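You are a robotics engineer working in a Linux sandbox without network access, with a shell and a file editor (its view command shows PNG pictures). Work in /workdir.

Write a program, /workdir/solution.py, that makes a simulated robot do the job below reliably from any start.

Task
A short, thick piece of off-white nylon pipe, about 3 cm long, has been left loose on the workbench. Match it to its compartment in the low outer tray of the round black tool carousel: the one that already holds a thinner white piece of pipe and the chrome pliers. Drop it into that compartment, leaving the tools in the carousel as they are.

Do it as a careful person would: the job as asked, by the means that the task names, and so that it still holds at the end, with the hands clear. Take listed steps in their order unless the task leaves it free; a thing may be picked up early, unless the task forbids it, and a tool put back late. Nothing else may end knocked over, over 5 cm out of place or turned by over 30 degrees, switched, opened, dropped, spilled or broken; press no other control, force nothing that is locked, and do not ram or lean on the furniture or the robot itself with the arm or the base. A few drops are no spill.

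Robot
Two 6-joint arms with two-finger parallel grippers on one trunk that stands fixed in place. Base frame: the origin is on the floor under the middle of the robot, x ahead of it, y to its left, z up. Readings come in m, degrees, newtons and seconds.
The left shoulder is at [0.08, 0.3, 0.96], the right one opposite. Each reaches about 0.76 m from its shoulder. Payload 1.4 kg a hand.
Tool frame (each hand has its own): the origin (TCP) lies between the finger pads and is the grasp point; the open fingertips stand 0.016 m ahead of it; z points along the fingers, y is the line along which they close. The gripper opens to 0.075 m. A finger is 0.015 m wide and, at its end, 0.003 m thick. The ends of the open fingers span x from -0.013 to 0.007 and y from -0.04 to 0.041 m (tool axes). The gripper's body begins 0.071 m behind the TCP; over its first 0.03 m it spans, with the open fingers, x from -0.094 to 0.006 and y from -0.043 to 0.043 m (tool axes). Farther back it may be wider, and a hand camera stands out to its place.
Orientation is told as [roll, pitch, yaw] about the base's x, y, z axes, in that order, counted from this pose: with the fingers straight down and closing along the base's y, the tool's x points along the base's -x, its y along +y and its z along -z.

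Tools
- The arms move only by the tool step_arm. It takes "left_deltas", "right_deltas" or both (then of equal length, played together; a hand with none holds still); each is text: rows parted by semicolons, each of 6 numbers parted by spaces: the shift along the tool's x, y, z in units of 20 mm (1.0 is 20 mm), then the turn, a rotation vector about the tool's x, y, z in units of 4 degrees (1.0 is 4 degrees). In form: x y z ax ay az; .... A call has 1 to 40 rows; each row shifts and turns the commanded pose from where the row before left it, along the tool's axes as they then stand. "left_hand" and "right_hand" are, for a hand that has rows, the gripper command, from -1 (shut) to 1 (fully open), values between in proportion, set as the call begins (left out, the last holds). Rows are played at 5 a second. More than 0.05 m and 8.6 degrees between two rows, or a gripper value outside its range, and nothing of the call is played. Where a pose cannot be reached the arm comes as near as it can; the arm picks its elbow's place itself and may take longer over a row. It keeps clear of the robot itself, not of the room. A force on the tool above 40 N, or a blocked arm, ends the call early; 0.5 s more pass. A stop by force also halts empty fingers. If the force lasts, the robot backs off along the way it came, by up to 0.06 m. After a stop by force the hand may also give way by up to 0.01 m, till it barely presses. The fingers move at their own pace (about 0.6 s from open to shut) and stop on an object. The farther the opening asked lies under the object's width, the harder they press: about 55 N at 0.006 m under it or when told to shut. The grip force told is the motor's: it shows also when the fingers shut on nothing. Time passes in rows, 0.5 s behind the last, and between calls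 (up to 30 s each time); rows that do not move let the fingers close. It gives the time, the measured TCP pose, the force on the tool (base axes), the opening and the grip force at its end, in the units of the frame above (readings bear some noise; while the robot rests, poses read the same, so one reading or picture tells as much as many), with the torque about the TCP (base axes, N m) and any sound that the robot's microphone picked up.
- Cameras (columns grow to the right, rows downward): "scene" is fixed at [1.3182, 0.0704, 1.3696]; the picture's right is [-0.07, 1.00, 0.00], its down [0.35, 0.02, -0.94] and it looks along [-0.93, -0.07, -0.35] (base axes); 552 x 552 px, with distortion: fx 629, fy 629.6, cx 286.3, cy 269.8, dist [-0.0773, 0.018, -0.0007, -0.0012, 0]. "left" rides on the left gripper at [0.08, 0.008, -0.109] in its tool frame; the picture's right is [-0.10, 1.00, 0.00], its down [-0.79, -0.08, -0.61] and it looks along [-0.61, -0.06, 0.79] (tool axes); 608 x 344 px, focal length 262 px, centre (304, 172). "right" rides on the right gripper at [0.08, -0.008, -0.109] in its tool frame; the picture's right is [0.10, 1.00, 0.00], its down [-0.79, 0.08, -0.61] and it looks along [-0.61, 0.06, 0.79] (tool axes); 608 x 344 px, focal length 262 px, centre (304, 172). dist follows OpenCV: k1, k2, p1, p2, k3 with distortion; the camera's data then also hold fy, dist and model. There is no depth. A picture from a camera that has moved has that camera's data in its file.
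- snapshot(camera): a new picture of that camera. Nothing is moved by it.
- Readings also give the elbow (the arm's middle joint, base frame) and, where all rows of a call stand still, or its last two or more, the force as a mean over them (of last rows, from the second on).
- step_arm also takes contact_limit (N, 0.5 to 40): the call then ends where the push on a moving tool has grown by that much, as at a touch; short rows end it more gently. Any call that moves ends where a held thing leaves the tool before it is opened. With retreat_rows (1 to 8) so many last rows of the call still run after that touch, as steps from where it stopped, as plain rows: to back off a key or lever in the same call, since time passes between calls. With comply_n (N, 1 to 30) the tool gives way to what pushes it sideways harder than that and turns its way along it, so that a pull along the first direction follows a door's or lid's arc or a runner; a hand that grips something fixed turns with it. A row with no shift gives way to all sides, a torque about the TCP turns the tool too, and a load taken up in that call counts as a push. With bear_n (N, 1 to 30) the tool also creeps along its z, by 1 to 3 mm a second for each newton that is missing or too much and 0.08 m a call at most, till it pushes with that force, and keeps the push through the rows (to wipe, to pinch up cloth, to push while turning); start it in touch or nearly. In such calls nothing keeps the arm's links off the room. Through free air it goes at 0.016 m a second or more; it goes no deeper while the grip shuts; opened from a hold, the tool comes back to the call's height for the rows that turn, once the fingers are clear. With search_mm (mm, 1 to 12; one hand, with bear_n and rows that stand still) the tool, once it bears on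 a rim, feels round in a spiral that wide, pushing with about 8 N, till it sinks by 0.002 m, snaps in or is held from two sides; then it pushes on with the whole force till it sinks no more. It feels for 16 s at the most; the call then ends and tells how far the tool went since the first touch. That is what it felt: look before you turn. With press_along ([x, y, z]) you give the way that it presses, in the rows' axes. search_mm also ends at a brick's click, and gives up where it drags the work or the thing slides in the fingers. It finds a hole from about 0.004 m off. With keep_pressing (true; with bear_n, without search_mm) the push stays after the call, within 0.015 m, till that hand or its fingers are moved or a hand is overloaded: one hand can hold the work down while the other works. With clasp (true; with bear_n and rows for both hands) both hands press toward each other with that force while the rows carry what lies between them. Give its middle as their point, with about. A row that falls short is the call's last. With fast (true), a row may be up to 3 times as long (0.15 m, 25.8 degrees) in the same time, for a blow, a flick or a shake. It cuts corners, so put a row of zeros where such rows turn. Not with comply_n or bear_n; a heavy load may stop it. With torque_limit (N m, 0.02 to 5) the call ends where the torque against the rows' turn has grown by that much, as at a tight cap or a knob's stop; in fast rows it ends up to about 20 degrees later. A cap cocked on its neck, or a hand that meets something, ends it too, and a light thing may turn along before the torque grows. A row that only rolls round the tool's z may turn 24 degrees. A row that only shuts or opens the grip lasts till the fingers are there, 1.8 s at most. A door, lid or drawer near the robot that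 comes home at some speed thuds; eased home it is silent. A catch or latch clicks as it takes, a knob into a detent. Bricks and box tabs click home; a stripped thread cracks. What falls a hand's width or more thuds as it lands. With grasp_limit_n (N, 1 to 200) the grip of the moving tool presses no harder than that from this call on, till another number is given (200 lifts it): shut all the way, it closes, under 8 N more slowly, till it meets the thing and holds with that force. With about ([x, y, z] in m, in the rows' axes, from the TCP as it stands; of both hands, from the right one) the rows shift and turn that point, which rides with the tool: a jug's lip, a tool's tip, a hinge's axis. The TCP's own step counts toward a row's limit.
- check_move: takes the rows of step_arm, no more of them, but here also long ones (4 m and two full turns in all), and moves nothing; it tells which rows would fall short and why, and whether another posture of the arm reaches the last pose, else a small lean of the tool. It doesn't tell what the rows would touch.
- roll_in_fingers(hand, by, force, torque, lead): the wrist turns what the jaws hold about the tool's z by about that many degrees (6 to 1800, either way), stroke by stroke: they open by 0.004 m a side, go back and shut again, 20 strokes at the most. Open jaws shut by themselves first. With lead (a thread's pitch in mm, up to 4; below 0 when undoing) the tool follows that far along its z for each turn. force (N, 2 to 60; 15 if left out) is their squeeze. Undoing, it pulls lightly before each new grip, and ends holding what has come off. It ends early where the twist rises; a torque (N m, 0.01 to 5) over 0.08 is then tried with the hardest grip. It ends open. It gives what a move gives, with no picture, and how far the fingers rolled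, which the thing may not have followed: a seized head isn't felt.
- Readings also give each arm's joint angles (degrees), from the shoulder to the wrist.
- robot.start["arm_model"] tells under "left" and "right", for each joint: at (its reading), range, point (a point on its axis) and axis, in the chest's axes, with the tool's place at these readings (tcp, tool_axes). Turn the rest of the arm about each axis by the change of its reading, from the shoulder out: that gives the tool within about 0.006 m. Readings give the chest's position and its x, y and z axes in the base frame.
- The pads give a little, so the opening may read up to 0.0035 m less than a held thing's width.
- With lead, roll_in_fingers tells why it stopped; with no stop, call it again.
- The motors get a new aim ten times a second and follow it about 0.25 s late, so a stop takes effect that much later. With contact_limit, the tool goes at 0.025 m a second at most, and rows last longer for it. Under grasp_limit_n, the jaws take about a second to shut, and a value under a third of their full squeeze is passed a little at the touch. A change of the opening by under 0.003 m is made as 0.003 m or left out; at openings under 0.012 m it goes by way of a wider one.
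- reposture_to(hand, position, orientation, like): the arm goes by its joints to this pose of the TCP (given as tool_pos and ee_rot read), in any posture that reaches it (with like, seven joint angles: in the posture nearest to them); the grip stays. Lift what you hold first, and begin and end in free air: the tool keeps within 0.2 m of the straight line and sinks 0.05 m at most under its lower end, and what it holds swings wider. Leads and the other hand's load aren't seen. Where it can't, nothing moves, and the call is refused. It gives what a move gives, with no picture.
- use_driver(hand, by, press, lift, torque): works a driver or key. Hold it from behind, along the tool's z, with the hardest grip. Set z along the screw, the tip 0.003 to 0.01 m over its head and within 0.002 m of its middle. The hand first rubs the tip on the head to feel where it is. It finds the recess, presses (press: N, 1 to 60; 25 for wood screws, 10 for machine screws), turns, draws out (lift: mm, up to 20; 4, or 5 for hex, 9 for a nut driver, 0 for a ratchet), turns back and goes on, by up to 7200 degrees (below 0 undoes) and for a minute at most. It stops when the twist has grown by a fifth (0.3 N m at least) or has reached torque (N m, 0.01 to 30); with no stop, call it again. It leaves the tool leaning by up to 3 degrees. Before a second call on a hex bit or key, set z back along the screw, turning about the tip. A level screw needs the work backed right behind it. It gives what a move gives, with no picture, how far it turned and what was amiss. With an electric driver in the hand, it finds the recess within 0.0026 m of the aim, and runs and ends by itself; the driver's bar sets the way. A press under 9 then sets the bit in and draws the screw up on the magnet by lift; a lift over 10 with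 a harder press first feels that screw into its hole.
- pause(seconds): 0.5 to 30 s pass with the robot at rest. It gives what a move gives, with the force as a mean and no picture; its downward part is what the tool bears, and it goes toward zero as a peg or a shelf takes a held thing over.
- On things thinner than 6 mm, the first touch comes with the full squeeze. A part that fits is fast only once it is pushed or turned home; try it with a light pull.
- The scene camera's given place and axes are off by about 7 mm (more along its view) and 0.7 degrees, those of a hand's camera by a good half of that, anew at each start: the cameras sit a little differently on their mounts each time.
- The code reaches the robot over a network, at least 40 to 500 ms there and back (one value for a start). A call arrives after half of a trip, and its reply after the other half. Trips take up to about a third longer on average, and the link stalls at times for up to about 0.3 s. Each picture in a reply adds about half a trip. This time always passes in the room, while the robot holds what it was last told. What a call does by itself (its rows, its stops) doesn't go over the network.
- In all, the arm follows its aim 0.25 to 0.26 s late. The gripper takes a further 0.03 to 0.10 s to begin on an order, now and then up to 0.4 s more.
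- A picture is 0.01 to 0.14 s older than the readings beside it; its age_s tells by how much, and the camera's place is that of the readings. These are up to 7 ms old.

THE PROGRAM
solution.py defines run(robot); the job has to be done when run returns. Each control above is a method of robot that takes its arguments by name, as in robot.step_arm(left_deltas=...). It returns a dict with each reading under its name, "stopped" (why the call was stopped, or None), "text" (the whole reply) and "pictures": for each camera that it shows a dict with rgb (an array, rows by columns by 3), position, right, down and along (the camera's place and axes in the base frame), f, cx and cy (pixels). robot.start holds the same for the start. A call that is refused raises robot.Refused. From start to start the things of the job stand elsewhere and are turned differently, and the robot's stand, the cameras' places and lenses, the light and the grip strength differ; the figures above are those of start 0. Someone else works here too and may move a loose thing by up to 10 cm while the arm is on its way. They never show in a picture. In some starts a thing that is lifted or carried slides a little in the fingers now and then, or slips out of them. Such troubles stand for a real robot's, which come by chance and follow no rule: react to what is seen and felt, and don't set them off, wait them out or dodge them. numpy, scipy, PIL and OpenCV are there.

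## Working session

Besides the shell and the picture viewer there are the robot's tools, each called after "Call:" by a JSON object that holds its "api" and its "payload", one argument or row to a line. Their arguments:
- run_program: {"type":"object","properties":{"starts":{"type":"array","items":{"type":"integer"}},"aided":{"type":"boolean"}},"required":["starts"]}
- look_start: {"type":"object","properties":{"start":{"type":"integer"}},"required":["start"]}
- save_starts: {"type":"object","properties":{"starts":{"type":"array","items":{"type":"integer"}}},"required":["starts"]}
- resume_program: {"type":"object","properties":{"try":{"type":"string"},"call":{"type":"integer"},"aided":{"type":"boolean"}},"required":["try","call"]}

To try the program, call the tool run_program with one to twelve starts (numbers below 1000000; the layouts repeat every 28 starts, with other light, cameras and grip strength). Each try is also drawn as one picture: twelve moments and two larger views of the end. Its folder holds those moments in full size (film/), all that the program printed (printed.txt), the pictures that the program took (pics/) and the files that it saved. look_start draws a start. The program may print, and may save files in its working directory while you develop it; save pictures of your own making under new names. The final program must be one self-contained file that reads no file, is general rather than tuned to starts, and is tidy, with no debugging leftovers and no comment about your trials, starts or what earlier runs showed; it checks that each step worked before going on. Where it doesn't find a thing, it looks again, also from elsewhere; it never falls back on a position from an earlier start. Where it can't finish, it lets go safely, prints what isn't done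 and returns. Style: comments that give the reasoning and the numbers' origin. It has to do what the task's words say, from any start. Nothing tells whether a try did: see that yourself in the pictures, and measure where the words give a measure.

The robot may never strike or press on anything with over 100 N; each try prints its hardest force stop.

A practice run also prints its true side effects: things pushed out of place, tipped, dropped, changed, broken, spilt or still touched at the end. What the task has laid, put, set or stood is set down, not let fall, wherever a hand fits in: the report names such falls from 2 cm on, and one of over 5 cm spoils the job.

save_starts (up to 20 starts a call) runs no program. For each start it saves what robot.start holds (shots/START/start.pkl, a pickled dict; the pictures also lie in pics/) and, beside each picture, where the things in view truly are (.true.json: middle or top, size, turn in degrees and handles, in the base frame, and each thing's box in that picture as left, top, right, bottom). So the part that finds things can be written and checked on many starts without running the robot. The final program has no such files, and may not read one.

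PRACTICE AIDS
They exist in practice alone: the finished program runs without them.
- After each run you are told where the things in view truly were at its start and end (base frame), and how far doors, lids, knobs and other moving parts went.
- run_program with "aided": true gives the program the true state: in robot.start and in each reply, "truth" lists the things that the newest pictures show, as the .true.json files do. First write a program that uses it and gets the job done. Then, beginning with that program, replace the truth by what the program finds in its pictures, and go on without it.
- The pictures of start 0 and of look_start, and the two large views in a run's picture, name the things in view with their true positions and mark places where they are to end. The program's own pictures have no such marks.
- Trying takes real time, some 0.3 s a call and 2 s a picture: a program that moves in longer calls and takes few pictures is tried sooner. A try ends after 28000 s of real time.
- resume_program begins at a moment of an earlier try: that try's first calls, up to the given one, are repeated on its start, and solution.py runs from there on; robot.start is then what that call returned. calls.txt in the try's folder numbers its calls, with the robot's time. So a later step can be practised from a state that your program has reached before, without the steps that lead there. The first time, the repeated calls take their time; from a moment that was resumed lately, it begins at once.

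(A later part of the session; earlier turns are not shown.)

Call:
{"api": "run_program", "payload": {
  "starts": [999983,2819,5619,2814,2820,2822,2827,2800]
}}

```text
start 999983: the program ran to its end; ended at 118 s after 48 calls; force stops 0; side effects: none; picture: runs/028_start999983/film.png
truly, at the start (base frame, m): thick nylon spacer middle [0.554, 0.182, 0.863], turned 14.0 degrees; carousel front pocket top [0.568, -0.107, 0.863], turned -145.0 degrees; thin nylon spacer middle [0.543, -0.084, 0.875], turned -90.0 degrees; deck hatch plate middle [0.65, -0.36, 0.853], turned -90.0 degrees; tray power lead middle [0.662, 0.305, 0.921], turned to 0.0 degrees (shut 0.0, open -25.0); steel probe middle [0.585, -0.074, 0.947], turned 117.0 degrees; chrome flat-nose pliers middle [0.563, -0.056, 0.939], turned -87.0 degrees; flat-nose pliers handle middle [0.571, -0.056, 0.937], turned to -0.0 degrees (shut 0.0, open 28.0); flat precision screwdriver middle [0.647, -0.126, 0.96], turned 115.0 degrees; notched glue spreader middle [0.617, 0.066, 0.899], turned -163.0 degrees; rudder servo wheel middle [0.708, 0.343, 0.954], turned to 0.0 degrees (shut 0.0, open 45.0); round file middle [0.602, -0.055, 0.993], turned 115.0 degrees; thin hex key middle [0.722, 0.223, 0.851], turned -90.0 degrees; steel parts dish middle [0.65, -0.53, 0.871], turned -90.0 degrees; small steel hex key middle [0.709, 0.167, 0.866], turned -54.0 degrees; tool carousel middle [0.65, -0.05, 0.894], turned to 0.0 degrees (shut 0.0, open 360.0)
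truly, at the end (base frame, m): thick nylon spacer middle [0.574, -0.117, 0.876], turned -9.0 degrees; carousel front pocket top [0.568, -0.107, 0.863], turned -145.0 degrees; vice jaw middle [0.33, -0.62, 0.92], slid to 0.0 (shut 0.0, open 0.08); vice screw bar middle [0.255, -0.62, 0.896], turned to 0.0 degrees (shut 0.0, open 200.0); tray power lead middle [0.662, 0.305, 0.921], turned to 0.0 degrees (shut 0.0, open -25.0); deck hatch plate middle [0.65, -0.36, 0.853], turned -90.0 degrees; rudder servo wheel middle [0.708, 0.343, 0.954], turned to 0.0 degrees (shut 0.0, open 45.0); steel parts dish middle [0.65, -0.53, 0.871], turned -90.0 degrees; thin nylon spacer middle [0.543, -0.084, 0.875], turned -90.0 degrees; steel probe middle [0.586, -0.074, 0.947], turned 117.0 degrees; chrome flat-nose pliers middle [0.563, -0.056, 0.939], turned -87.0 degrees; hull end cap middle [0.635, 0.6, 0.858], turned -90.0 degrees; flat-nose pliers handle middle [0.571, -0.056, 0.937], turned to -0.0 degrees (shut 0.0, open 28.0); flat precision screwdriver middle [0.647, -0.126, 0.96], turned 115.0 degrees; round file middle [0.602, -0.055, 0.993], turned 115.0 degrees; submarine drive tray middle [0.743, 0.412, 0.912], turned -90.0 degrees
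truly, parts that move: tray power lead turns from 0 (shut) to -25 (open) degrees: 0 at the start, 0 to 0 on the way, 0 at the end; flat-nose pliers handle turns from 0 (shut) to 28 (open) degrees: -0 at the start, -0 to -0 on the way, -0 at the end; rudder servo wheel turns from 0 (shut) to 45 (open) degrees: 0 at the start, 0 to 0 on the way, 0 at the end; tool carousel turns from 0 (shut) to 360 (open) degrees: 0 at the start, 0 to 0 on the way, -0 at the end; plane servo wheel turns from 0 (shut) to 45 (open) degrees: -0 at the start, -0 to -0 on the way, -0 at the end; rudder push rod slides from 0 (shut) to 7 (open) mm: -0 at the start, -0 to -0 on the way, -0 at the end; vice jaw slides from 0 (shut) to 80 (open) mm: 0 at the start, 0 to 0 on the way, 0 at the end; vice screw bar turns from 0 (shut) to 200 (open) degrees: 0 at the start, 0 to 0 on the way, 0 at the end
Done: the thick pipe is in the compartment with the thin pipe and the pliers.

start 2819: the program ran to its end; ended at 110 s after 48 calls; force stops 0; side effects: none; picture: runs/028_start2819/film.png
truly, at the start (base frame, m): thick nylon spacer middle [0.554, 0.182, 0.863], turned 14.0 degrees; deck hatch plate middle [0.65, -0.36, 0.853], turned -90.0 degrees; tray power lead middle [0.662, 0.305, 0.921], turned to 0.0 degrees (shut 0.0, open -25.0); steel probe middle [0.585, -0.074, 0.947], turned 117.0 degrees; chrome flat-nose pliers middle [0.563, -0.056, 0.939], turned -87.0 degrees; flat precision screwdriver middle [0.647, -0.126, 0.96], turned 115.0 degrees; notched glue spreader middle [0.617, 0.066, 0.899], turned -163.0 degrees; round file middle [0.602, -0.055, 0.993], turned 115.0 degrees; steel parts dish middle [0.65, -0.53, 0.871], turned -90.0 degrees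; wedge gauge middle [0.569, -0.003, 0.882], turned -65.0 degrees; small steel hex key middle [0.709, 0.167, 0.866], turned -54.0 degrees; mini tube cutter middle [0.642, 0.042, 0.875], turned -65.0 degrees; medium steel hex key middle [0.713, 0.166, 0.867], turned -54.0 degrees; tool carousel middle [0.65, -0.05, 0.894], turned to 0.0 degrees (shut 0.0, open 360.0); hex key holder middle [0.728, 0.161, 0.857], turned -54.0 degrees; brass nut middle [0.684, -0.518, 0.866], turned -67.0 degrees
truly, at the end (base frame, m): thick nylon spacer middle [0.576, -0.116, 0.876], turned -7.0 degrees; carousel front pocket top [0.568, -0.107, 0.863], turned -145.0 degrees; vice jaw middle [0.33, -0.62, 0.92], slid to 0.0 (shut 0.0, open 0.08); vice screw bar middle [0.255, -0.62, 0.896], turned to 0.0 degrees (shut 0.0, open 200.0); tray power lead middle [0.662, 0.305, 0.921], turned to 0.0 degrees (shut 0.0, open -25.0); deck hatch plate middle [0.65, -0.36, 0.853], turned -90.0 degrees; steel parts dish middle [0.65, -0.53, 0.871], turned -90.0 degrees; thin nylon spacer middle [0.543, -0.084, 0.875], turned -90.0 degrees; steel probe middle [0.585, -0.074, 0.947], turned 117.0 degrees; chrome flat-nose pliers middle [0.563, -0.056, 0.939], turned -87.0 degrees; flat-nose pliers handle middle [0.571, -0.056, 0.937], turned to -0.0 degrees (shut 0.0, open 28.0); flat precision screwdriver middle [0.647, -0.126, 0.96], turned 115.0 degrees; round file middle [0.602, -0.055, 0.993], turned 115.0 degrees; submarine drive tray middle [0.743, 0.412, 0.912], turned -90.0 degrees; notched glue spreader middle [0.617, 0.066, 0.899], turned -163.0 degrees
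truly, parts that move: tray power lead turns from 0 (shut) to -25 (open) degrees: 0 at the start, 0 to 0 on the way, 0 at the end; tool carousel turns from 0 (shut) to 360 (open) degrees: 0 at the start, 0 to 0 on the way, -0 at the end; flat-nose pliers handle turns from 0 (shut) to 28 (open) degrees: -0 at the start, -0 to -0 on the way, -0 at the end; rudder servo wheel turns from 0 (shut) to 45 (open) degrees: 0 at the start, 0 to 0 on the way, 0 at the end; plane servo wheel turns from 0 (shut) to 45 (open) degrees: -0 at the start, -0 to -0 on the way, -0 at the end; rudder push rod slides from 0 (shut) to 7 (open) mm: -0 at the start, -0 to -0 on the way, -0 at the end; vice jaw slides from 0 (shut) to 80 (open) mm: 0 at the start, 0 to 0 on the way, 0 at the end; vice screw bar turns from 0 (shut) to 200 (open) degrees: 0 at the start, 0 to 0 on the way, 0 at the end
Done: the thick pipe is in the compartment with the thin pipe and the pliers.

start 5619: the program ran to its end; ended at 129 s after 56 calls; force stops 0; side effects: none; picture: runs/028_start5619/film.png
truly, at the start (base frame, m): thick nylon spacer middle [0.554, 0.182, 0.863], turned 14.0 degrees; carousel front pocket top [0.568, -0.107, 0.863], turned -145.0 degrees; deck hatch plate middle [0.65, -0.36, 0.853], turned -90.0 degrees; thin nylon spacer middle [0.543, -0.084, 0.875], turned -90.0 degrees; tray power lead middle [0.662, 0.305, 0.921], turned to 0.0 degrees (shut 0.0, open -25.0); steel probe middle [0.585, -0.074, 0.947], turned 117.0 degrees; chrome flat-nose pliers middle [0.563, -0.056, 0.939], turned -87.0 degrees; flat-nose pliers handle middle [0.571, -0.056, 0.937], turned to -0.0 degrees (shut 0.0, open 28.0); flat precision screwdriver middle [0.647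, -0.126, 0.96], turned 115.0 degrees; notched glue spreader middle [0.617, 0.066, 0.899], turned -163.0 degrees; round file middle [0.602, -0.055, 0.993], turned 115.0 degrees; thin hex key middle [0.722, 0.223, 0.851], turned -90.0 degrees; steel parts dish middle [0.65, -0.53, 0.871], turned -90.0 degrees; wedge gauge middle [0.569, -0.003, 0.882], turned -65.0 degrees; small steel hex key middle [0.709, 0.167, 0.866], turned -54.0 degrees; medium steel hex key middle [0.713, 0.166, 0.867], turned -54.0 degrees
truly, at the end (base frame, m): thick nylon spacer middle [0.577, -0.117, 0.876], turned -4.0 degrees; carousel front pocket top [0.568, -0.107, 0.863], turned -145.0 degrees; vice jaw middle [0.33, -0.62, 0.92], slid to 0.0 (shut 0.0, open 0.08); vice screw bar middle [0.255, -0.62, 0.896], turned to 0.0 degrees (shut 0.0, open 200.0); tray power lead middle [0.662, 0.305, 0.921], turned to 0.0 degrees (shut 0.0, open -25.0); deck hatch plate middle [0.65, -0.36, 0.853], turned -90.0 degrees; thin nylon spacer middle [0.543, -0.084, 0.875], turned -90.0 degrees; steel parts dish middle [0.65, -0.53, 0.871], turned -90.0 degrees; steel probe middle [0.585, -0.074, 0.947], turned 117.0 degrees; chrome flat-nose pliers middle [0.563, -0.056, 0.939], turned -87.0 degrees; flat-nose pliers handle middle [0.571, -0.056, 0.937], turned to -0.0 degrees (shut 0.0, open 28.0); hull end cap middle [0.635, 0.6, 0.858], turned -90.0 degrees; flat precision screwdriver middle [0.647, -0.126, 0.96], turned 115.0 degrees; round file middle [0.602, -0.055, 0.993], turned 115.0 degrees; submarine drive tray middle [0.743, 0.412, 0.912], turned -90.0 degrees; notched glue spreader middle [0.617, 0.066, 0.899], turned -163.0 degrees
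truly, parts that move: tray power lead turns from 0 (shut) to -25 (open) degrees: 0 at the start, 0 to 0 on the way, 0 at the end; flat-nose pliers handle turns from 0 (shut) to 28 (open) degrees: -0 at the start, -0 to -0 on the way, -0 at the end; tool carousel turns from 0 (shut) to 360 (open) degrees: 0 at the start, 0 to 0 on the way, 0 at the end; rudder servo wheel turns from 0 (shut) to 45 (open) degrees: 0 at the start, 0 to 0 on the way, 0 at the end; plane servo wheel turns from 0 (shut) to 45 (open) degrees: -0 at the start, -0 to -0 on the way, -0 at the end; rudder push rod slides from 0 (shut) to 7 (open) mm: -0 at the start, -0 to -0 on the way, -0 at the end; vice jaw slides from 0 (shut) to 80 (open) mm: 0 at the start, 0 to 0 on the way, 0 at the end; vice screw bar turns from 0 (shut) to 200 (open) degrees: 0 at the start, 0 to 0 on the way, 0 at the end
Trying again: the pipe is no longer under the hand.
Done: the thick pipe is in the compartment with the thin pipe and the pliers.

start 2814: the program ran to its end; ended at 114 s after 49 calls; force stops 0; side effects: none; picture: runs/028_start2814/film.png
truly, at the start (base frame, m): thick nylon spacer middle [0.609, 0.18, 0.863], turned -52.0 degrees; deck hatch plate middle [0.75, -0.36, 0.853], turned -90.0 degrees; tray power lead middle [0.762, 0.305, 0.921], turned to 0.0 degrees (shut 0.0, open -25.0); chrome flat-nose pliers middle [0.663, -0.056, 0.939], turned -87.0 degrees; steel probe middle [0.685, -0.074, 0.947], turned 117.0 degrees; notched glue spreader middle [0.717, 0.066, 0.899], turned -163.0 degrees; flat precision screwdriver middle [0.747, -0.126, 0.96], turned 115.0 degrees; round file middle [0.702, -0.055, 0.993], turned 115.0 degrees; wedge gauge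 middle [0.669, -0.003, 0.882], turned -65.0 degrees; steel parts dish middle [0.75, -0.53, 0.871], turned -90.0 degrees; mini tube cutter middle [0.742, 0.042, 0.875], turned -65.0 degrees; tool carousel middle [0.75, -0.05, 0.894], turned to 0.0 degrees (shut 0.0, open 360.0); flux brush middle [0.728, 0.034, 0.969], turned 115.0 degrees; small steel hex key middle [0.809, 0.167, 0.866], turned -54.0 degrees; wooden dowel middle [0.735, 0.025, 0.962], turned 114.0 degrees; medium steel hex key middle [0.813, 0.166, 0.867], turned -54.0 degrees
truly, at the end (base frame, m): thick nylon spacer middle [0.677, -0.116, 0.876], turned -59.0 degrees; carousel front pocket top [0.668, -0.107, 0.863], turned -145.0 degrees; vice screw bar middle [0.355, -0.62, 0.896], turned to 0.0 degrees (shut 0.0, open 200.0); vice jaw middle [0.43, -0.62, 0.92], slid to 0.0 (shut 0.0, open 0.08)
truly, parts that move: tray power lead turns from 0 (shut) to -25 (open) degrees: 0 at the start, 0 to 0 on the way, 0 at the end; tool carousel turns from 0 (shut) to 360 (open) degrees: 0 at the start, 0 to 0 on the way, 0 at the end; flat-nose pliers handle turns from 0 (shut) to 28 (open) degrees: -0 at the start, -0 to -0 on the way, -0 at the end; rudder servo wheel turns from 0 (shut) to 45 (open) degrees: 0 at the start, 0 to 0 on the way, 0 at the end; vice jaw slides from 0 (shut) to 80 (open) mm: 0 at the start, 0 to 0 on the way, 0 at the end; vice screw bar turns from 0 (shut) to 200 (open) degrees: 0 at the start, 0 to 0 on the way, 0 at the end
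Done: the thick pipe is in the compartment with the thin pipe and the pliers.

start 2820: the program ran to its end; ended at 140 s after 50 calls; force stops 0; side effects: none; picture: runs/028_start2820/film.png
truly, at the start (base frame, m): thick nylon spacer middle [0.604, 0.19, 0.863], turned -128.0 degrees; carousel front pocket top [0.618, -0.057, 0.863], turned -145.0 degrees; vice jaw middle [0.38, -0.57, 0.92], slid to 0.0 (shut 0.0, open 0.08); vice screw bar middle [0.305, -0.57, 0.896], turned to 0.0 degrees (shut 0.0, open 200.0); deck hatch plate middle [0.7, -0.31, 0.853], turned -90.0 degrees; notched glue spreader middle [0.667, 0.116, 0.899], turned -163.0 degrees; thin nylon spacer middle [0.593, -0.034, 0.875], turned -90.0 degrees; wedge gauge middle [0.619, 0.047, 0.882], turned -65.0 degrees; steel parts dish middle [0.7, -0.48, 0.871], turned -90.0 degrees; mini tube cutter middle [0.692, 0.092, 0.875], turned -65.0 degrees; flux brush middle [0.678, 0.084, 0.969], turned 115.0 degrees; steel probe middle [0.635, -0.024, 0.947], turned 117.0 degrees; chrome flat-nose pliers middle [0.613, -0.006, 0.939], turned -87.0 degrees; flat-nose pliers handle middle [0.621, -0.006, 0.937], turned to -0.0 degrees (shut 0.0, open 28.0); wooden dowel middle [0.685, 0.075, 0.962], turned 114.0 degrees; small steel hex key middle [0.759, 0.217, 0.866], turned -54.0 degrees
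truly, at the end (base frame, m): thick nylon spacer middle [0.627, -0.066, 0.876], turned -150.0 degrees; carousel front pocket top [0.618, -0.057, 0.863], turned -145.0 degrees; vice jaw middle [0.38, -0.57, 0.92], slid to 0.0 (shut 0.0, open 0.08); vice screw bar middle [0.305, -0.57, 0.896], turned to 0.0 degrees (shut 0.0, open 200.0); deck hatch plate middle [0.7, -0.31, 0.853], turned -90.0 degrees; steel parts dish middle [0.7, -0.48, 0.871], turned -90.0 degrees; notched glue spreader middle [0.667, 0.116, 0.899], turned -163.0 degrees
truly, parts that move: vice jaw slides from 0 (shut) to 80 (open) mm: 0 at the start, 0 to 0 on the way, 0 at the end; vice screw bar turns from 0 (shut) to 200 (open) degrees: 0 at the start, 0 to 0 on the way, 0 at the end; flat-nose pliers handle turns from 0 (shut) to 28 (open) degrees: -0 at the start, -0 to -0 on the way, -0 at the end; tray power lead turns from 0 (shut) to -25 (open) degrees: 0 at the start, 0 to 0 on the way, 0 at the end; tool carousel turns from 0 (shut) to 360 (open) degrees: 0 at the start, 0 to 0 on the way, 0 at the end; rudder servo wheel turns from 0 (shut) to 45 (open) degrees: 0 at the start, 0 to 0 on the way, 0 at the end
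Done: the thick pipe is in the compartment with the thin pipe and the pliers.

start 2822: the program ran to its end; ended at 120 s after 50 calls; force stops 0; side effects: none; picture: runs/028_start2822/film.png
truly, at the start (base frame, m): thick nylon spacer middle [0.536, 0.185, 0.863], turned 91.0 degrees; carousel front pocket top [0.568, -0.057, 0.863], turned -145.0 degrees; deck hatch plate middle [0.65, -0.31, 0.853], turned -90.0 degrees; tray power lead middle [0.662, 0.355, 0.921], turned to 0.0 degrees (shut 0.0, open -25.0); thin nylon spacer middle [0.543, -0.034, 0.875], turned -90.0 degrees; wedge gauge middle [0.569, 0.047, 0.882], turned -65.0 degrees; steel parts dish middle [0.65, -0.48, 0.871], turned -90.0 degrees; mini tube cutter middle [0.642, 0.092, 0.875], turned -65.0 degrees; flux brush middle [0.628, 0.084, 0.969], turned 115.0 degrees; rudder servo wheel middle [0.708, 0.393, 0.954], turned to 0.0 degrees (shut 0.0, open 45.0); thin hex key middle [0.722, 0.273, 0.851], turned -90.0 degrees; small steel hex key middle [0.709, 0.217, 0.866], turned -54.0 degrees; steel probe middle [0.585, -0.024, 0.947], turned 117.0 degrees; wooden dowel middle [0.635, 0.075, 0.962], turned 114.0 degrees; medium steel hex key middle [0.713, 0.216, 0.867], turned -54.0 degrees; chrome flat-nose pliers middle [0.563, -0.006, 0.939], turned -87.0 degrees
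truly, at the end (base frame, m): thick nylon spacer middle [0.578, -0.065, 0.876], turned 74.0 degrees; carousel front pocket top [0.568, -0.057, 0.863], turned -145.0 degrees; vice jaw middle [0.33, -0.57, 0.92], slid to 0.0 (shut 0.0, open 0.08); tray power lead middle [0.662, 0.355, 0.921], turned to 0.0 degrees (shut 0.0, open -25.0); deck hatch plate middle [0.65, -0.31, 0.853], turned -90.0 degrees; steel parts dish middle [0.65, -0.48, 0.871], turned -90.0 degrees; rudder servo wheel middle [0.708, 0.393, 0.954], turned to 0.0 degrees (shut 0.0, open 45.0); plane servo wheel middle [0.732, 0.407, 0.953], turned to -0.0 degrees (shut 0.0, open 45.0); notched glue spreader middle [0.617, 0.116, 0.899], turned -163.0 degrees; flux brush middle [0.628, 0.084, 0.969], turned 115.0 degrees; wedge gauge middle [0.569, 0.047, 0.882], turned -65.0 degrees; thin nylon spacer middle [0.543, -0.034, 0.875], turned -90.0 degrees; wooden dowel middle [0.635, 0.075, 0.962], turned 114.0 degrees; hull end cap middle [0.635, 0.65, 0.858], turned -90.0 degrees; submarine drive tray middle [0.743, 0.462, 0.912], turned -90.0 degrees; steel probe middle [0.586, -0.024, 0.947], turned 117.0 degrees
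truly, parts that move: tray power lead turns from 0 (shut) to -25 (open) degrees: 0 at the start, 0 to 0 on the way, 0 at the end; rudder servo wheel turns from 0 (shut) to 45 (open) degrees: 0 at the start, 0 to 0 on the way, 0 at the end; flat-nose pliers handle turns from 0 (shut) to 28 (open) degrees: -0 at the start, -0 to -0 on the way, -0 at the end; tool carousel turns from 0 (shut) to 360 (open) degrees: 0 at the start, 0 to 0 on the way, 0 at the end; plane servo wheel turns from 0 (shut) to 45 (open) degrees: -0 at the start, -0 to -0 on the way, -0 at the end; vice jaw slides from 0 (shut) to 80 (open) mm: 0 at the start, 0 to 0 on the way, 0 at the end
Done: the thick pipe is in the compartment with the thin pipe and the pliers.

start 2827: the program ran to its end; ended at 144 s after 58 calls; force stops 0; side effects: none; picture: runs/028_start2827/film.png
truly, at the start (base frame, m): thick nylon spacer middle [0.656, 0.073, 0.863], turned -138.0 degrees; carousel front pocket top [0.668, -0.107, 0.863], turned -145.0 degrees; vice screw bar middle [0.355, -0.62, 0.896], turned to 0.0 degrees (shut 0.0, open 200.0); vice jaw middle [0.43, -0.62, 0.92], slid to 0.0 (shut 0.0, open 0.08); thin nylon spacer middle [0.643, -0.084, 0.875], turned -90.0 degrees; deck hatch plate middle [0.75, -0.36, 0.853], turned -90.0 degrees; chrome flat-nose pliers middle [0.663, -0.056, 0.939], turned -87.0 degrees; steel probe middle [0.685, -0.074, 0.947], turned 117.0 degrees; flat-nose pliers handle middle [0.671, -0.056, 0.937], turned to -0.0 degrees (shut 0.0, open 28.0); notched glue spreader middle [0.717, 0.066, 0.899], turned -163.0 degrees; flat precision screwdriver middle [0.747, -0.126, 0.96], turned 115.0 degrees; round file middle [0.702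, -0.055, 0.993], turned 115.0 degrees; wedge gauge middle [0.669, -0.003, 0.882], turned -65.0 degrees; steel parts dish middle [0.75, -0.53, 0.871], turned -90.0 degrees; mini tube cutter middle [0.742, 0.042, 0.875], turned -65.0 degrees; tool carousel middle [0.75, -0.05, 0.894], turned to 0.0 degrees (shut 0.0, open 360.0)
truly, at the end (base frame, m): thick nylon spacer middle [0.678, -0.118, 0.876], turned -145.0 degrees; carousel front pocket top [0.668, -0.107, 0.863], turned -145.0 degrees; vice screw bar middle [0.355, -0.62, 0.896], turned to 0.0 degrees (shut 0.0, open 200.0); vice jaw middle [0.43, -0.62, 0.92], slid to 0.0 (shut 0.0, open 0.08); tray power lead middle [0.762, 0.305, 0.921], turned to 0.0 degrees (shut 0.0, open -25.0)
truly, parts that move: vice screw bar turns from 0 (shut) to 200 (open) degrees: 0 at the start, 0 to 0 on the way, 0 at the end; vice jaw slides from 0 (shut) to 80 (open) mm: 0 at the start, 0 to 0 on the way, 0 at the end; flat-nose pliers handle turns from 0 (shut) to 28 (open) degrees: -0 at the start, -0 to -0 on the way, -0 at the end; tool carousel turns from 0 (shut) to 360 (open) degrees: 0 at the start, 0 to 0 on the way, 0 at the end; tray power lead turns from 0 (shut) to -25 (open) degrees: 0 at the start, 0 to 0 on the way, 0 at the end
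Trying again: the pipe is no longer under the hand.
Done: the thick pipe is in the compartment with the thin pipe and the pliers.

start 2800: the program ran to its end; ended at 130 s after 52 calls; force stops 0; side effects: none; picture: runs/028_start2800/film.png
truly, at the start (base frame, m): thick nylon spacer middle [0.608, 0.103, 0.863], turned 41.0 degrees; carousel front pocket top [0.668, -0.107, 0.863], turned -145.0 degrees; thin nylon spacer middle [0.643, -0.084, 0.875], turned -90.0 degrees; chrome flat-nose pliers middle [0.663, -0.056, 0.939], turned -87.0 degrees; tray power lead middle [0.762, 0.305, 0.921], turned to 0.0 degrees (shut 0.0, open -25.0); steel probe middle [0.685, -0.074, 0.947], turned 117.0 degrees; flat-nose pliers handle middle [0.671, -0.056, 0.937], turned to -0.0 degrees (shut 0.0, open 28.0); flat precision screwdriver middle [0.747, -0.126, 0.96], turned 115.0 degrees; notched glue spreader middle [0.717, 0.066, 0.899], turned -163.0 degrees; round file middle [0.702, -0.055, 0.993], turned 115.0 degrees; wedge gauge middle [0.669, -0.003, 0.882], turned -65.0 degrees; rudder servo wheel middle [0.808, 0.343, 0.954], turned to 0.0 degrees (shut 0.0, open 45.0); steel parts dish middle [0.75, -0.53, 0.871], turned -90.0 degrees; tool carousel middle [0.75, -0.05, 0.894], turned to 0.0 degrees (shut 0.0, open 360.0); flux brush middle [0.728, 0.034, 0.969], turned 115.0 degrees; small steel hex key middle [0.809, 0.167, 0.866], turned -54.0 degrees
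truly, at the end (base frame, m): thick nylon spacer middle [0.672, -0.111, 0.876], turned 34.0 degrees; carousel front pocket top [0.664, -0.101, 0.863], turned -149.0 degrees; vice screw bar middle [0.355, -0.62, 0.896], turned to 0.0 degrees (shut 0.0, open 200.0); vice jaw middle [0.43, -0.62, 0.92], slid to 0.0 (shut 0.0, open 0.08); tray power lead middle [0.762, 0.305, 0.921], turned to 0.0 degrees (shut 0.0, open -25.0)
truly, parts that move: tray power lead turns from 0 (shut) to -25 (open) degrees: 0 at the start, 0 to 0 on the way, 0 at the end; flat-nose pliers handle turns from 0 (shut) to 28 (open) degrees: -0 at the start, -0 to -0 on the way, -0 at the end; rudder servo wheel turns from 0 (shut) to 45 (open) degrees: 0 at the start, 0 to 0 on the way, 0 at the end; tool carousel turns from 0 (shut) to 360 (open) degrees: 0 at the start, -4.3 to 0 on the way, -4.3 at the end; plane servo wheel turns from 0 (shut) to 45 (open) degrees: -0 at the start, -0 to -0 on the way, -0 at the end; vice jaw slides from 0 (shut) to 80 (open) mm: 0 at the start, 0 to 0 on the way, 0 at the end; vice screw bar turns from 0 (shut) to 200 (open) degrees: 0 at the start, 0 to 0 on the way, 0 at the end
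Done: the thick pipe is in the compartment with the thin pipe and the pliers.
```

```bash
cd /workdir && ls && wc -l solution.py && cat runs/028_start2800/calls.txt | cut -c1-220 && cat runs/028_start2800/printed.txt
```

```text
__pycache__
pics
runs
shots
solution.py
src
start0
w
1256 solution.py
1 2.4 s step_arm
2 2.6 s snapshot
3 5.2 s step_arm
4 5.5 s snapshot
5 8.5 s step_arm
6 11.2 s step_arm
7 11.5 s snapshot
8 12.2 s snapshot
9 12.9 s snapshot
10 17.0 s step_arm
11 20.4 s step_arm
12 20.7 s snapshot
13 24.0 s step_arm
14 24.3 s snapshot
15 37.7 s step_arm
16 42.8 s step_arm
17 43.1 s snapshot
18 46.6 s step_arm
19 46.9 s snapshot
20 50.1 s step_arm
21 52.5 s step_arm
22 55.1 s step_arm
23 58.1 s step_arm
24 60.3 s step_arm
25 62.5 s step_arm
26 65.3 s step_arm
27 67.4 s step_arm
28 69.2 s step_arm
29 69.5 s snapshot
30 77.3 s step_arm
31 82.4 s step_arm
32 82.7 s snapshot
33 86.3 s step_arm
34 86.6 s snapshot
35 90.0 s step_arm
36 92.4 s step_arm
37 94.9 s step_arm
38 97.7 s step_arm
39 100.7 s step_arm
40 101.0 s snapshot
41 105.5 s step_arm
42 108.4 s step_arm
43 110.0 s step_arm
44 111.6 s step_arm
45 113.2 s step_arm
46 114.8 s step_arm
47 117.0 s step_arm
48 119.9 s step_arm
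49 122.1 s step_arm
50 124.6 s step_arm
51 124.9 s snapshot
52 130.3 s step_arm
Done: the thick pipe is in the compartment with the thin pipe and the pliers.
```

```bash
cd /workdir && cat src/e_job.py
```

```text
# ---------------------------------------------------------------- the job

def grasp_pose(pipe, lean, heading):
    """The fingertips go half way down a standing pipe, and under a lying one's middle."""
    height = PIPE_LENGTH - GRIP_DEPTH if is_standing(pipe) else PIPE_RADIUS / 2
    return tip_pose(at_height(pipe.centre, BENCH_Z + height), lean, heading)


def holding_pose(held, spot, rot):
    """The pose that brings the held pipe's lowest point to `spot`."""
    return Pose(spot + half_height(rot @ held.axis) * UP - rot @ held.centre, rot)


class Job:
    def __init__(self, robot):
        arms = {name: Arm(name, robot.start) for name in ("left", "right")}
        self.robot, self.bench = robot, BenchMap(arms)
        self.hands = [Hand(name, robot, self.bench) for name in arms]
        self.middle = None        # of the tray, at the rim's height
        self.compartment = None
        self.bearing = None       # of the spot in it that the pipe goes to
        self.placing = None       # hand, lean and heading for reaching into the compartment
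        self.last_seen = None     # where the pipe was seen or let go last
        self.fresh = []           # views that are newer than anything that moved the pipe

    # -------- getting about

    def room(self, pose, opening):
        """The gap between the hand and the carousel with its tools."""
        if self.middle is None:
            return np.inf
        points = pose.pos + hand_points(opening) @ pose.rot.T
        radius = level_distance(points, self.middle)
        return min(np.maximum(radius - r, points[:, 2] - top).min() for r, top in CAROUSEL_HULL)

    def travel(self, hand, goal, opening=None):
        """Takes the hand to `goal`, straight or in a bow round the carousel."""
        start, width = hand.pose, max(hand.width, opening or 0)
        needed = min(0.017, self.room(start, width), self.room(goal, width)) - 0.002
        routes = [[]]
        if self.middle is not None:
            between = [blend(start, goal, share) for share in (0.1, 0.5, 0.9)]
            routes += [[shifted(pose, bow * level(heading_of(pose.pos - self.middle)))
                        for pose in between] for bow in (0.03, 0.06, 0.1, 0.15)]
        routes.append([hand.own_pose(0.42, 0.2, 0.08, 35, 20)])   # all joints near mid-range
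        for stops in routes:
            if all(self.room(pose, width) >= needed and hand.reaches(pose, spare=1.5)
                   for pose in sweep([start, *stops, goal], 0.02)):
                hand.parked = False
                return hand.move(*stops, goal, opening=opening)
        raise Setback(f"the {hand.name} hand has no free way")

    def park(self, hand):
        if not hand.parked:
            self.travel(hand, hand.own_pose(0.33, 0.38, 0.16, 18, 0))
            hand.parked = True

    def go_alone(self, hand, goal):
        """Parks the other hand, and takes this one to `goal`, open."""
        self.park(self.hands[hand is self.hands[0]])
        self.travel(hand, goal, FULL_OPENING)

    def look_at(self, target, heading):
        """A picture of `target` from about `heading`, as near and steep as a hand gets."""
        options = []
        for hand, swing, lean, distance in product(self.hands, range(-30, 31, 10), range(15, 50, 5),
                                                   np.arange(0.23, 0.4, 0.02)):
            rot = tool_rotation([0, -lean, heading + swing])
            # The camera sees past the fingers from 4 to 28 degrees ahead of their direction.
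            sight = tool_rotation([0, -lean - 17, heading + swing])[:, 2]
            pose = Pose(target - distance * sight - rot @ hand.mount.pos, rot)
            awkward = abs(wrap(heading + swing - hand.easiest_heading(target)))
            cost = distance / 0.06 + lean / 12 + abs(swing) / 15 + awkward / 40
            options.append((cost, hand, pose))
        for _, hand, pose in sorted(options, key=lambda option: option[0]):
            if (tip_of(pose)[2] > BENCH_Z + 0.06 and self.room(pose, FULL_OPENING) > 0.02
                    and hand.reaches(pose)):
                self.go_alone(hand, pose)
                self.fresh.append(hand.look())
                return self.fresh[-1]
        return None

    # -------- the carousel

    def raise_hands(self):
        """Lifts the hands off the bench. On the way their cameras have the fingertips
        before bare wood, and are tied to the scene camera."""
        pictures = self.robot.start["pictures"]
        self.bench.add(View("scene", pictures["scene"]))
        for hand in self.hands:
            self.bench.add(View(hand.name, pictures[hand.name], hand.mount, hand.width))
        for hand in self.hands:
            hand.move(shifted(hand.pose, 0.04 * UP), hand.own_pose(0.43, 0.29, 0.07, 8, 0),
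                      opening=FULL_OPENING)
            self.fresh.append(hand.look())

    def survey(self, inward):
        """Pictures of the bench from high up, with both hands turned `inward`."""
        for hand in sorted(self.hands, key=lambda hand: hand.parked):
            self.travel(hand, hand.own_pose(0.4, 0.24, 0.18, 22, inward), FULL_OPENING)
        self.fresh += [hand.look() for hand in self.hands]
        return self.fresh[-2:]

    def scene_view(self):
        picture = self.robot.snapshot(camera="scene")["pictures"]["scene"]
        return self.bench.add(View("scene", picture))

    def locate_carousel(self):
        views = []
        for inward in (25, 0, 45):
            views += self.survey(inward)
            middle = find_carousel([*views, self.scene_view()])
            if middle is not None:
                return middle
        raise Failure("the carousel is not in sight")

    def match_compartment(self):
        """Looks into the tray from one side after another till the compartment is known."""
        self.middle = self.locate_carousel()
        looks = []
        for swing in (40, 15, -25, 70, -60):
            heading = heading_of(self.middle) + swing
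            view = self.look_at(self.middle - DROP_RADIUS * level(heading), heading)
            middle = view and fit_rim(view, self.middle, 0.02)
            if middle is not None:
                self.middle = middle
                looks.append((view, middle))
                compartment = len(looks) > 1 and find_compartment(looks)
                if compartment:
                    return self.plan_placing(compartment)
        raise Failure("no compartment shows both the thin pipe and the pliers")

    def plan_placing(self, compartment):
        """Picks the emptiest spot of the compartment, and the way to reach in there."""
        bounds = np.array([*compartment, compartment.first + SECTOR])
        bearings = compartment.first + np.arange(SECTOR)
        # The thin pipe gets the wider berth, out of the thick one's reach should that topple.
        gaps = np.abs(wrap(bearings[:, None] - bounds)) / [1, 1.5, 1.5, 1]
        self.bearing = bearings[gaps.min(1).argmax()]
        tip = self.middle + DROP_RADIUS * level(self.bearing)
        for swing, lean, hand in product((0, -7, 7, -14, 14), (PLACE_LEAN, PLACE_LEAN + 4),
                                         self.hands[::1 if tip[1] > self.middle[1] else -1]):
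            heading = self.bearing + 180 + swing
            if all(hand.reaches(tip_pose(tip + up * UP, lean, heading), 3) for up in (-0.01, 0.03)):
                self.compartment, self.placing = compartment, (hand, lean, heading)
                return
        raise Failure("no hand reaches into the compartment")

    # -------- taking the pipe

    def search(self):
        """Yields batches of views to find the pipe in: those at hand, then ever new ones."""
        yield self.fresh
        if self.last_seen is not None:
            hand = min(self.hands, key=lambda hand: level_distance(hand.read.pos, self.last_seen))
            yield [self.look_at(self.last_seen, hand.easiest_heading(self.last_seen))]
        yield self.survey(25)
        for bearing in (180, 135, 225, 95, 265):
            place = at_height(self.middle + 0.18 * level(bearing), BENCH_Z)
            yield [self.look_at(place, 0.4 * (bearing - 180))]
        yield [self.scene_view()]

    def sight_pipe(self):
        """Brings a hand over the pipe, and returns its grasp and the pipe as seen from there."""
        in_vain = []

        def promise(pipe):
            """Other things pass more easily for a lying pipe than for a standing one."""
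            visits = sum(level_distance(pipe.centre, place) < 0.02 for place in in_vain)
            return pipe.score - 0.15 * visits + 0.1 * is_standing(pipe)

        for views in self.search():
            seen = [pipe for view in views if view for pipe in find_pipes(view, self.middle)
                    if min(pipe.score, promise(pipe)) > LIKENESS]
            if seen:
                pipe = max(seen, key=promise)
                found = self.hover_over(pipe)
                if found:
                    return found
                in_vain.append(pipe.centre)
        raise Failure("the pipe is nowhere to be seen within reach")

    def plan_grasp(self, pipe):
        """Hand, lean and heading to take the pipe with, or None. Best is a grasp that can
        go straight on to the compartment, over bare wood and 2 cm off the carousel. Handing
        the pipe over is better than working near an arm's limits."""
        leans = (20, 30, 40, GRASP_LEAN, PLACE_LEAN) if is_standing(pipe) else (20, 35, GRASP_LEAN)
        options = []
        for hand, swing, lean in product(self.hands, range(-75, 76, 5), leans):
            heading = hand.easiest_heading(pipe.centre) + swing
            pose = grasp_pose(pipe, lean, heading)
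            # A lying pipe is taken by its sides or by its ends.
            skew = 0 if is_standing(pipe) else (heading - heading_of(pipe.axis) + 45) % 90 - 45
            room = self.room(pose, GRASP_OPENING)
            if room > 0 and abs(skew) < 20:
                bare = self.bench.bare_share(pose.pos + hand_points(GRASP_OPENING) @ pose.rot.T)
                cost = (3 * (not self.can_place(hand, lean)) + max(0, 0.02 - room) / 0.003
                        + 4 * (1 - bare) + abs(swing) / 30 + abs(skew) / 5 + abs(lean - 45) / 30
                        + 4 * (lean > GRASP_LEAN))   # only for its longer reach
                stops = [pose, backed_off(pose, *HOVER), backed_off(pose, LAST_LOOK, 0)]
                options += [(cost, 8, stops, hand, lean, heading),
                            (cost + 5, 5, stops, hand, lean, heading),
                            (cost + 12, 2, stops[:2], hand, lean, heading)]
        for _, spare, stops, hand, lean, heading in sorted(options, key=lambda option: option[0]):
            if all(hand.reaches(pose, spare) for pose in stops):
                return hand, lean, heading
        return None

    def can_place(self, hand, lean):
        return hand is self.placing[0] and lean >= GRASP_LEAN

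    def hover_over(self, pipe):
        """Goes to look at the pipe from just above its grasp, and follows it if it has been
        moved meanwhile. None if it isn't there."""
        for _ in range(4):
            grasp = self.plan_grasp(pipe)
            if grasp is None:
                return None
            hand, lean, heading = grasp
            self.last_seen = pipe.centre
            self.go_alone(hand, backed_off(grasp_pose(pipe, lean, heading), *HOVER))
            near = [seen for seen in find_pipes(hand.look(), self.middle)
                    if seen.score > LIKENESS and level_distance(seen.centre, pipe.centre) < 0.13]
            if not near:
                return None
            # The picture also corrects the hand's pose, so its reach is checked anew.
            if is_same(near[0], pipe) and hand.reaches(grasp_pose(near[0], lean, heading), 1.5):
                return grasp, near[0]
            pipe = near[0]
        return None

    def pick_up(self):
        """Returns the hand that holds the pipe just off the bench, and its lean."""
        (hand, lean, heading), pipe = self.sight_pipe()
        self.fresh = []
        hand.move(hand.raised(grasp_pose(pipe, lean, heading), LAST_LOOK, 0), opening=GRASP_OPENING)
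        pipe = refit_pipe(hand.look(), pipe)
        if pipe.score < 0.6:
            raise Setback("the pipe is no longer under the hand")
        hand.creep(grasp_pose(pipe, lean, heading))
        hand.set_opening(0)
        if not 2 * PIPE_RADIUS - 0.005 < hand.width < PIPE_LENGTH + 0.002:
            raise Setback("the fingers missed the pipe")
        pose = hand.pose
        centre = pose.rot.T @ (pipe.centre - pose.pos) * [1, 0, 1]   # the fingers centre it
        hand.held = Pipe(centre, pose.rot.T @ pipe.axis, pipe.score)
        hand.creep(hand.raised(pose, CARRY_HEIGHT + 0.003, 0.005), within=0.007, at_worst=0.015)
        return hand, lean

    # -------- putting it down

    def release(self, hand):
        """Opens by 7 mm a side, which keeps the fingers off the thin pipe and the divider."""
        hand.held, width = None, hand.width
        hand.set_opening(width + 0.014)
        if hand.width < width + 0.007:
            raise Setback("the fingers did not open")

    def set_down(self, hand, spot, rot):
        pose = holding_pose(hand.held, at_height(spot, BENCH_Z + 0.001), rot)
        self.travel(hand, shifted(pose, CARRY_HEIGHT * UP))
        hand.creep(pose, at_worst=EARLY_LANDING)
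        self.release(hand)

    def hand_over(self, hand, lean):
        """Stands the pipe on bare wood before the carousel, where both hands get at it."""
        for bearing, radius in product((180, 165, 195), (0.22, 0.26)):
            spot = at_height(self.middle + radius * level(bearing), BENCH_Z)
            rot = tool_rotation([0, -lean, hand.easiest_heading(spot)])
            if (self.bench.bare_share(level_grid(spot, 0.04, 0.01)) > 0.9
                    and hand.reaches(holding_pose(hand.held, spot, rot))):
                return self.set_down(hand, spot, rot)
        raise Failure("there is no free spot to hand the pipe over")

    def deliver(self, hand):
        """Carries the pipe to the tray, lifts it over the rim and lowers it in."""
        _, lean, heading = self.placing
        rot = tool_rotation([0, -lean, heading])

        def pose_for(z, back):
            spot = at_height(self.middle + DROP_RADIUS * level(self.bearing), z)
            return backed_off(holding_pose(hand.held, spot, rot), 0, back)

        over_rim = RIM_Z + 0.012
        self.travel(hand, pose_for(BENCH_Z + CARRY_HEIGHT + 0.003, 0.07))
        hand.creep(pose_for(over_rim, 0.06), 0.004)

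        view = hand.look()
        middle = fit_rim(view, self.middle, 0.012)
        if middle is None or level_distance(middle, self.middle) > 0.008:
            self.compartment = None
            raise Setback("the carousel is not where it was")
        self.middle = (self.middle + middle) / 2   # this view is nearer, but flatter
        hand.held = fit_held(view, hand.held)
        if hand.pose.pos[2] < pose_for(over_rim, 0).pos[2] - 0.004:
            hand.creep(pose_for(over_rim, 0.06), 0.004)
        hand.creep(pose_for(over_rim, 0), 0.004)

        pose = pose_for(FLOOR_Z + 0.001, 0)
        # The fingers' lower edge slopes up over the rim, and is to stay 4 mm above it.
        inside = RIM_RADIUS - 0.003 - level_distance(tip_of(pose), self.middle)
        lowest = RIM_Z + 0.004 - inside / np.tan(np.radians(lean))
        hand.creep(shifted(pose, max(0, lowest - tip_of(pose)[2]) * UP), at_worst=EARLY_LANDING)
        self.release(hand)

    def withdraw(self, hand):
        """Lifts a hand that is down at work straight off its place, then draws it back."""
        pose = hand.pose
        if tip_of(pose)[2] < BENCH_Z + 0.07 or self.room(pose, hand.width) < 0.005:
            self.last_seen = at_height(tip_of(pose), BENCH_Z)
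            hand.move(hand.raised(pose, 0.04 if hand.held else 0.025, 0.003), gently=True)
            hand.move(backed_off(pose, 0.065, 0.07))

    def clear_hands(self):
        """Gets the hands empty and off the work, whatever has happened before."""
        for hand in self.hands:
            if not hand.parked:
                self.withdraw(hand)
            if hand.held:
                self.set_down(hand, tip_of(hand.pose), hand.pose.rot)
                self.withdraw(hand)

    def is_delivered(self):
        """Whether the pipe, if it was let go at the tray, shows in its compartment."""
        if (self.last_seen is None
                or level_distance(self.last_seen, self.middle) > RIM_RADIUS + 0.02):
            return False
        for swing in (0, -35, 35):
            view = self.look_at(self.middle + DROP_RADIUS * level(self.bearing),
                                self.bearing + 180 + swing)
            if view and shows_in_tray(view, self.middle, self.compartment):
                return True
        return False

    def do(self):
        self.raise_hands()
        for _ in range(ATTEMPTS):
            try:
                self.clear_hands()
                if self.compartment is None:
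                    self.match_compartment()
                if self.is_delivered():
                    return
                hand, lean = self.pick_up()
                if self.can_place(hand, lean):
                    self.deliver(hand)
                else:
                    self.hand_over(hand, lean)
            except (Setback, self.robot.Refused) as setback:
                print(f"Trying again: {setback}.")
        raise Failure("too much has gone wrong")


def run(robot):
    job = Job(robot)
    try:
        job.do()
        print("Done: the thick pipe is in the compartment with the thin pipe and the pliers.")
    except (Failure, robot.Refused) as failure:
        print(f"Not done: the thick pipe does not show in its compartment; {failure}.")
    try:
        job.clear_hands()
        for hand in job.hands:
            job.park(hand)
    except (Failure, robot.Refused) as failure:
        print(f"The hands are not parked: {failure}.")
```

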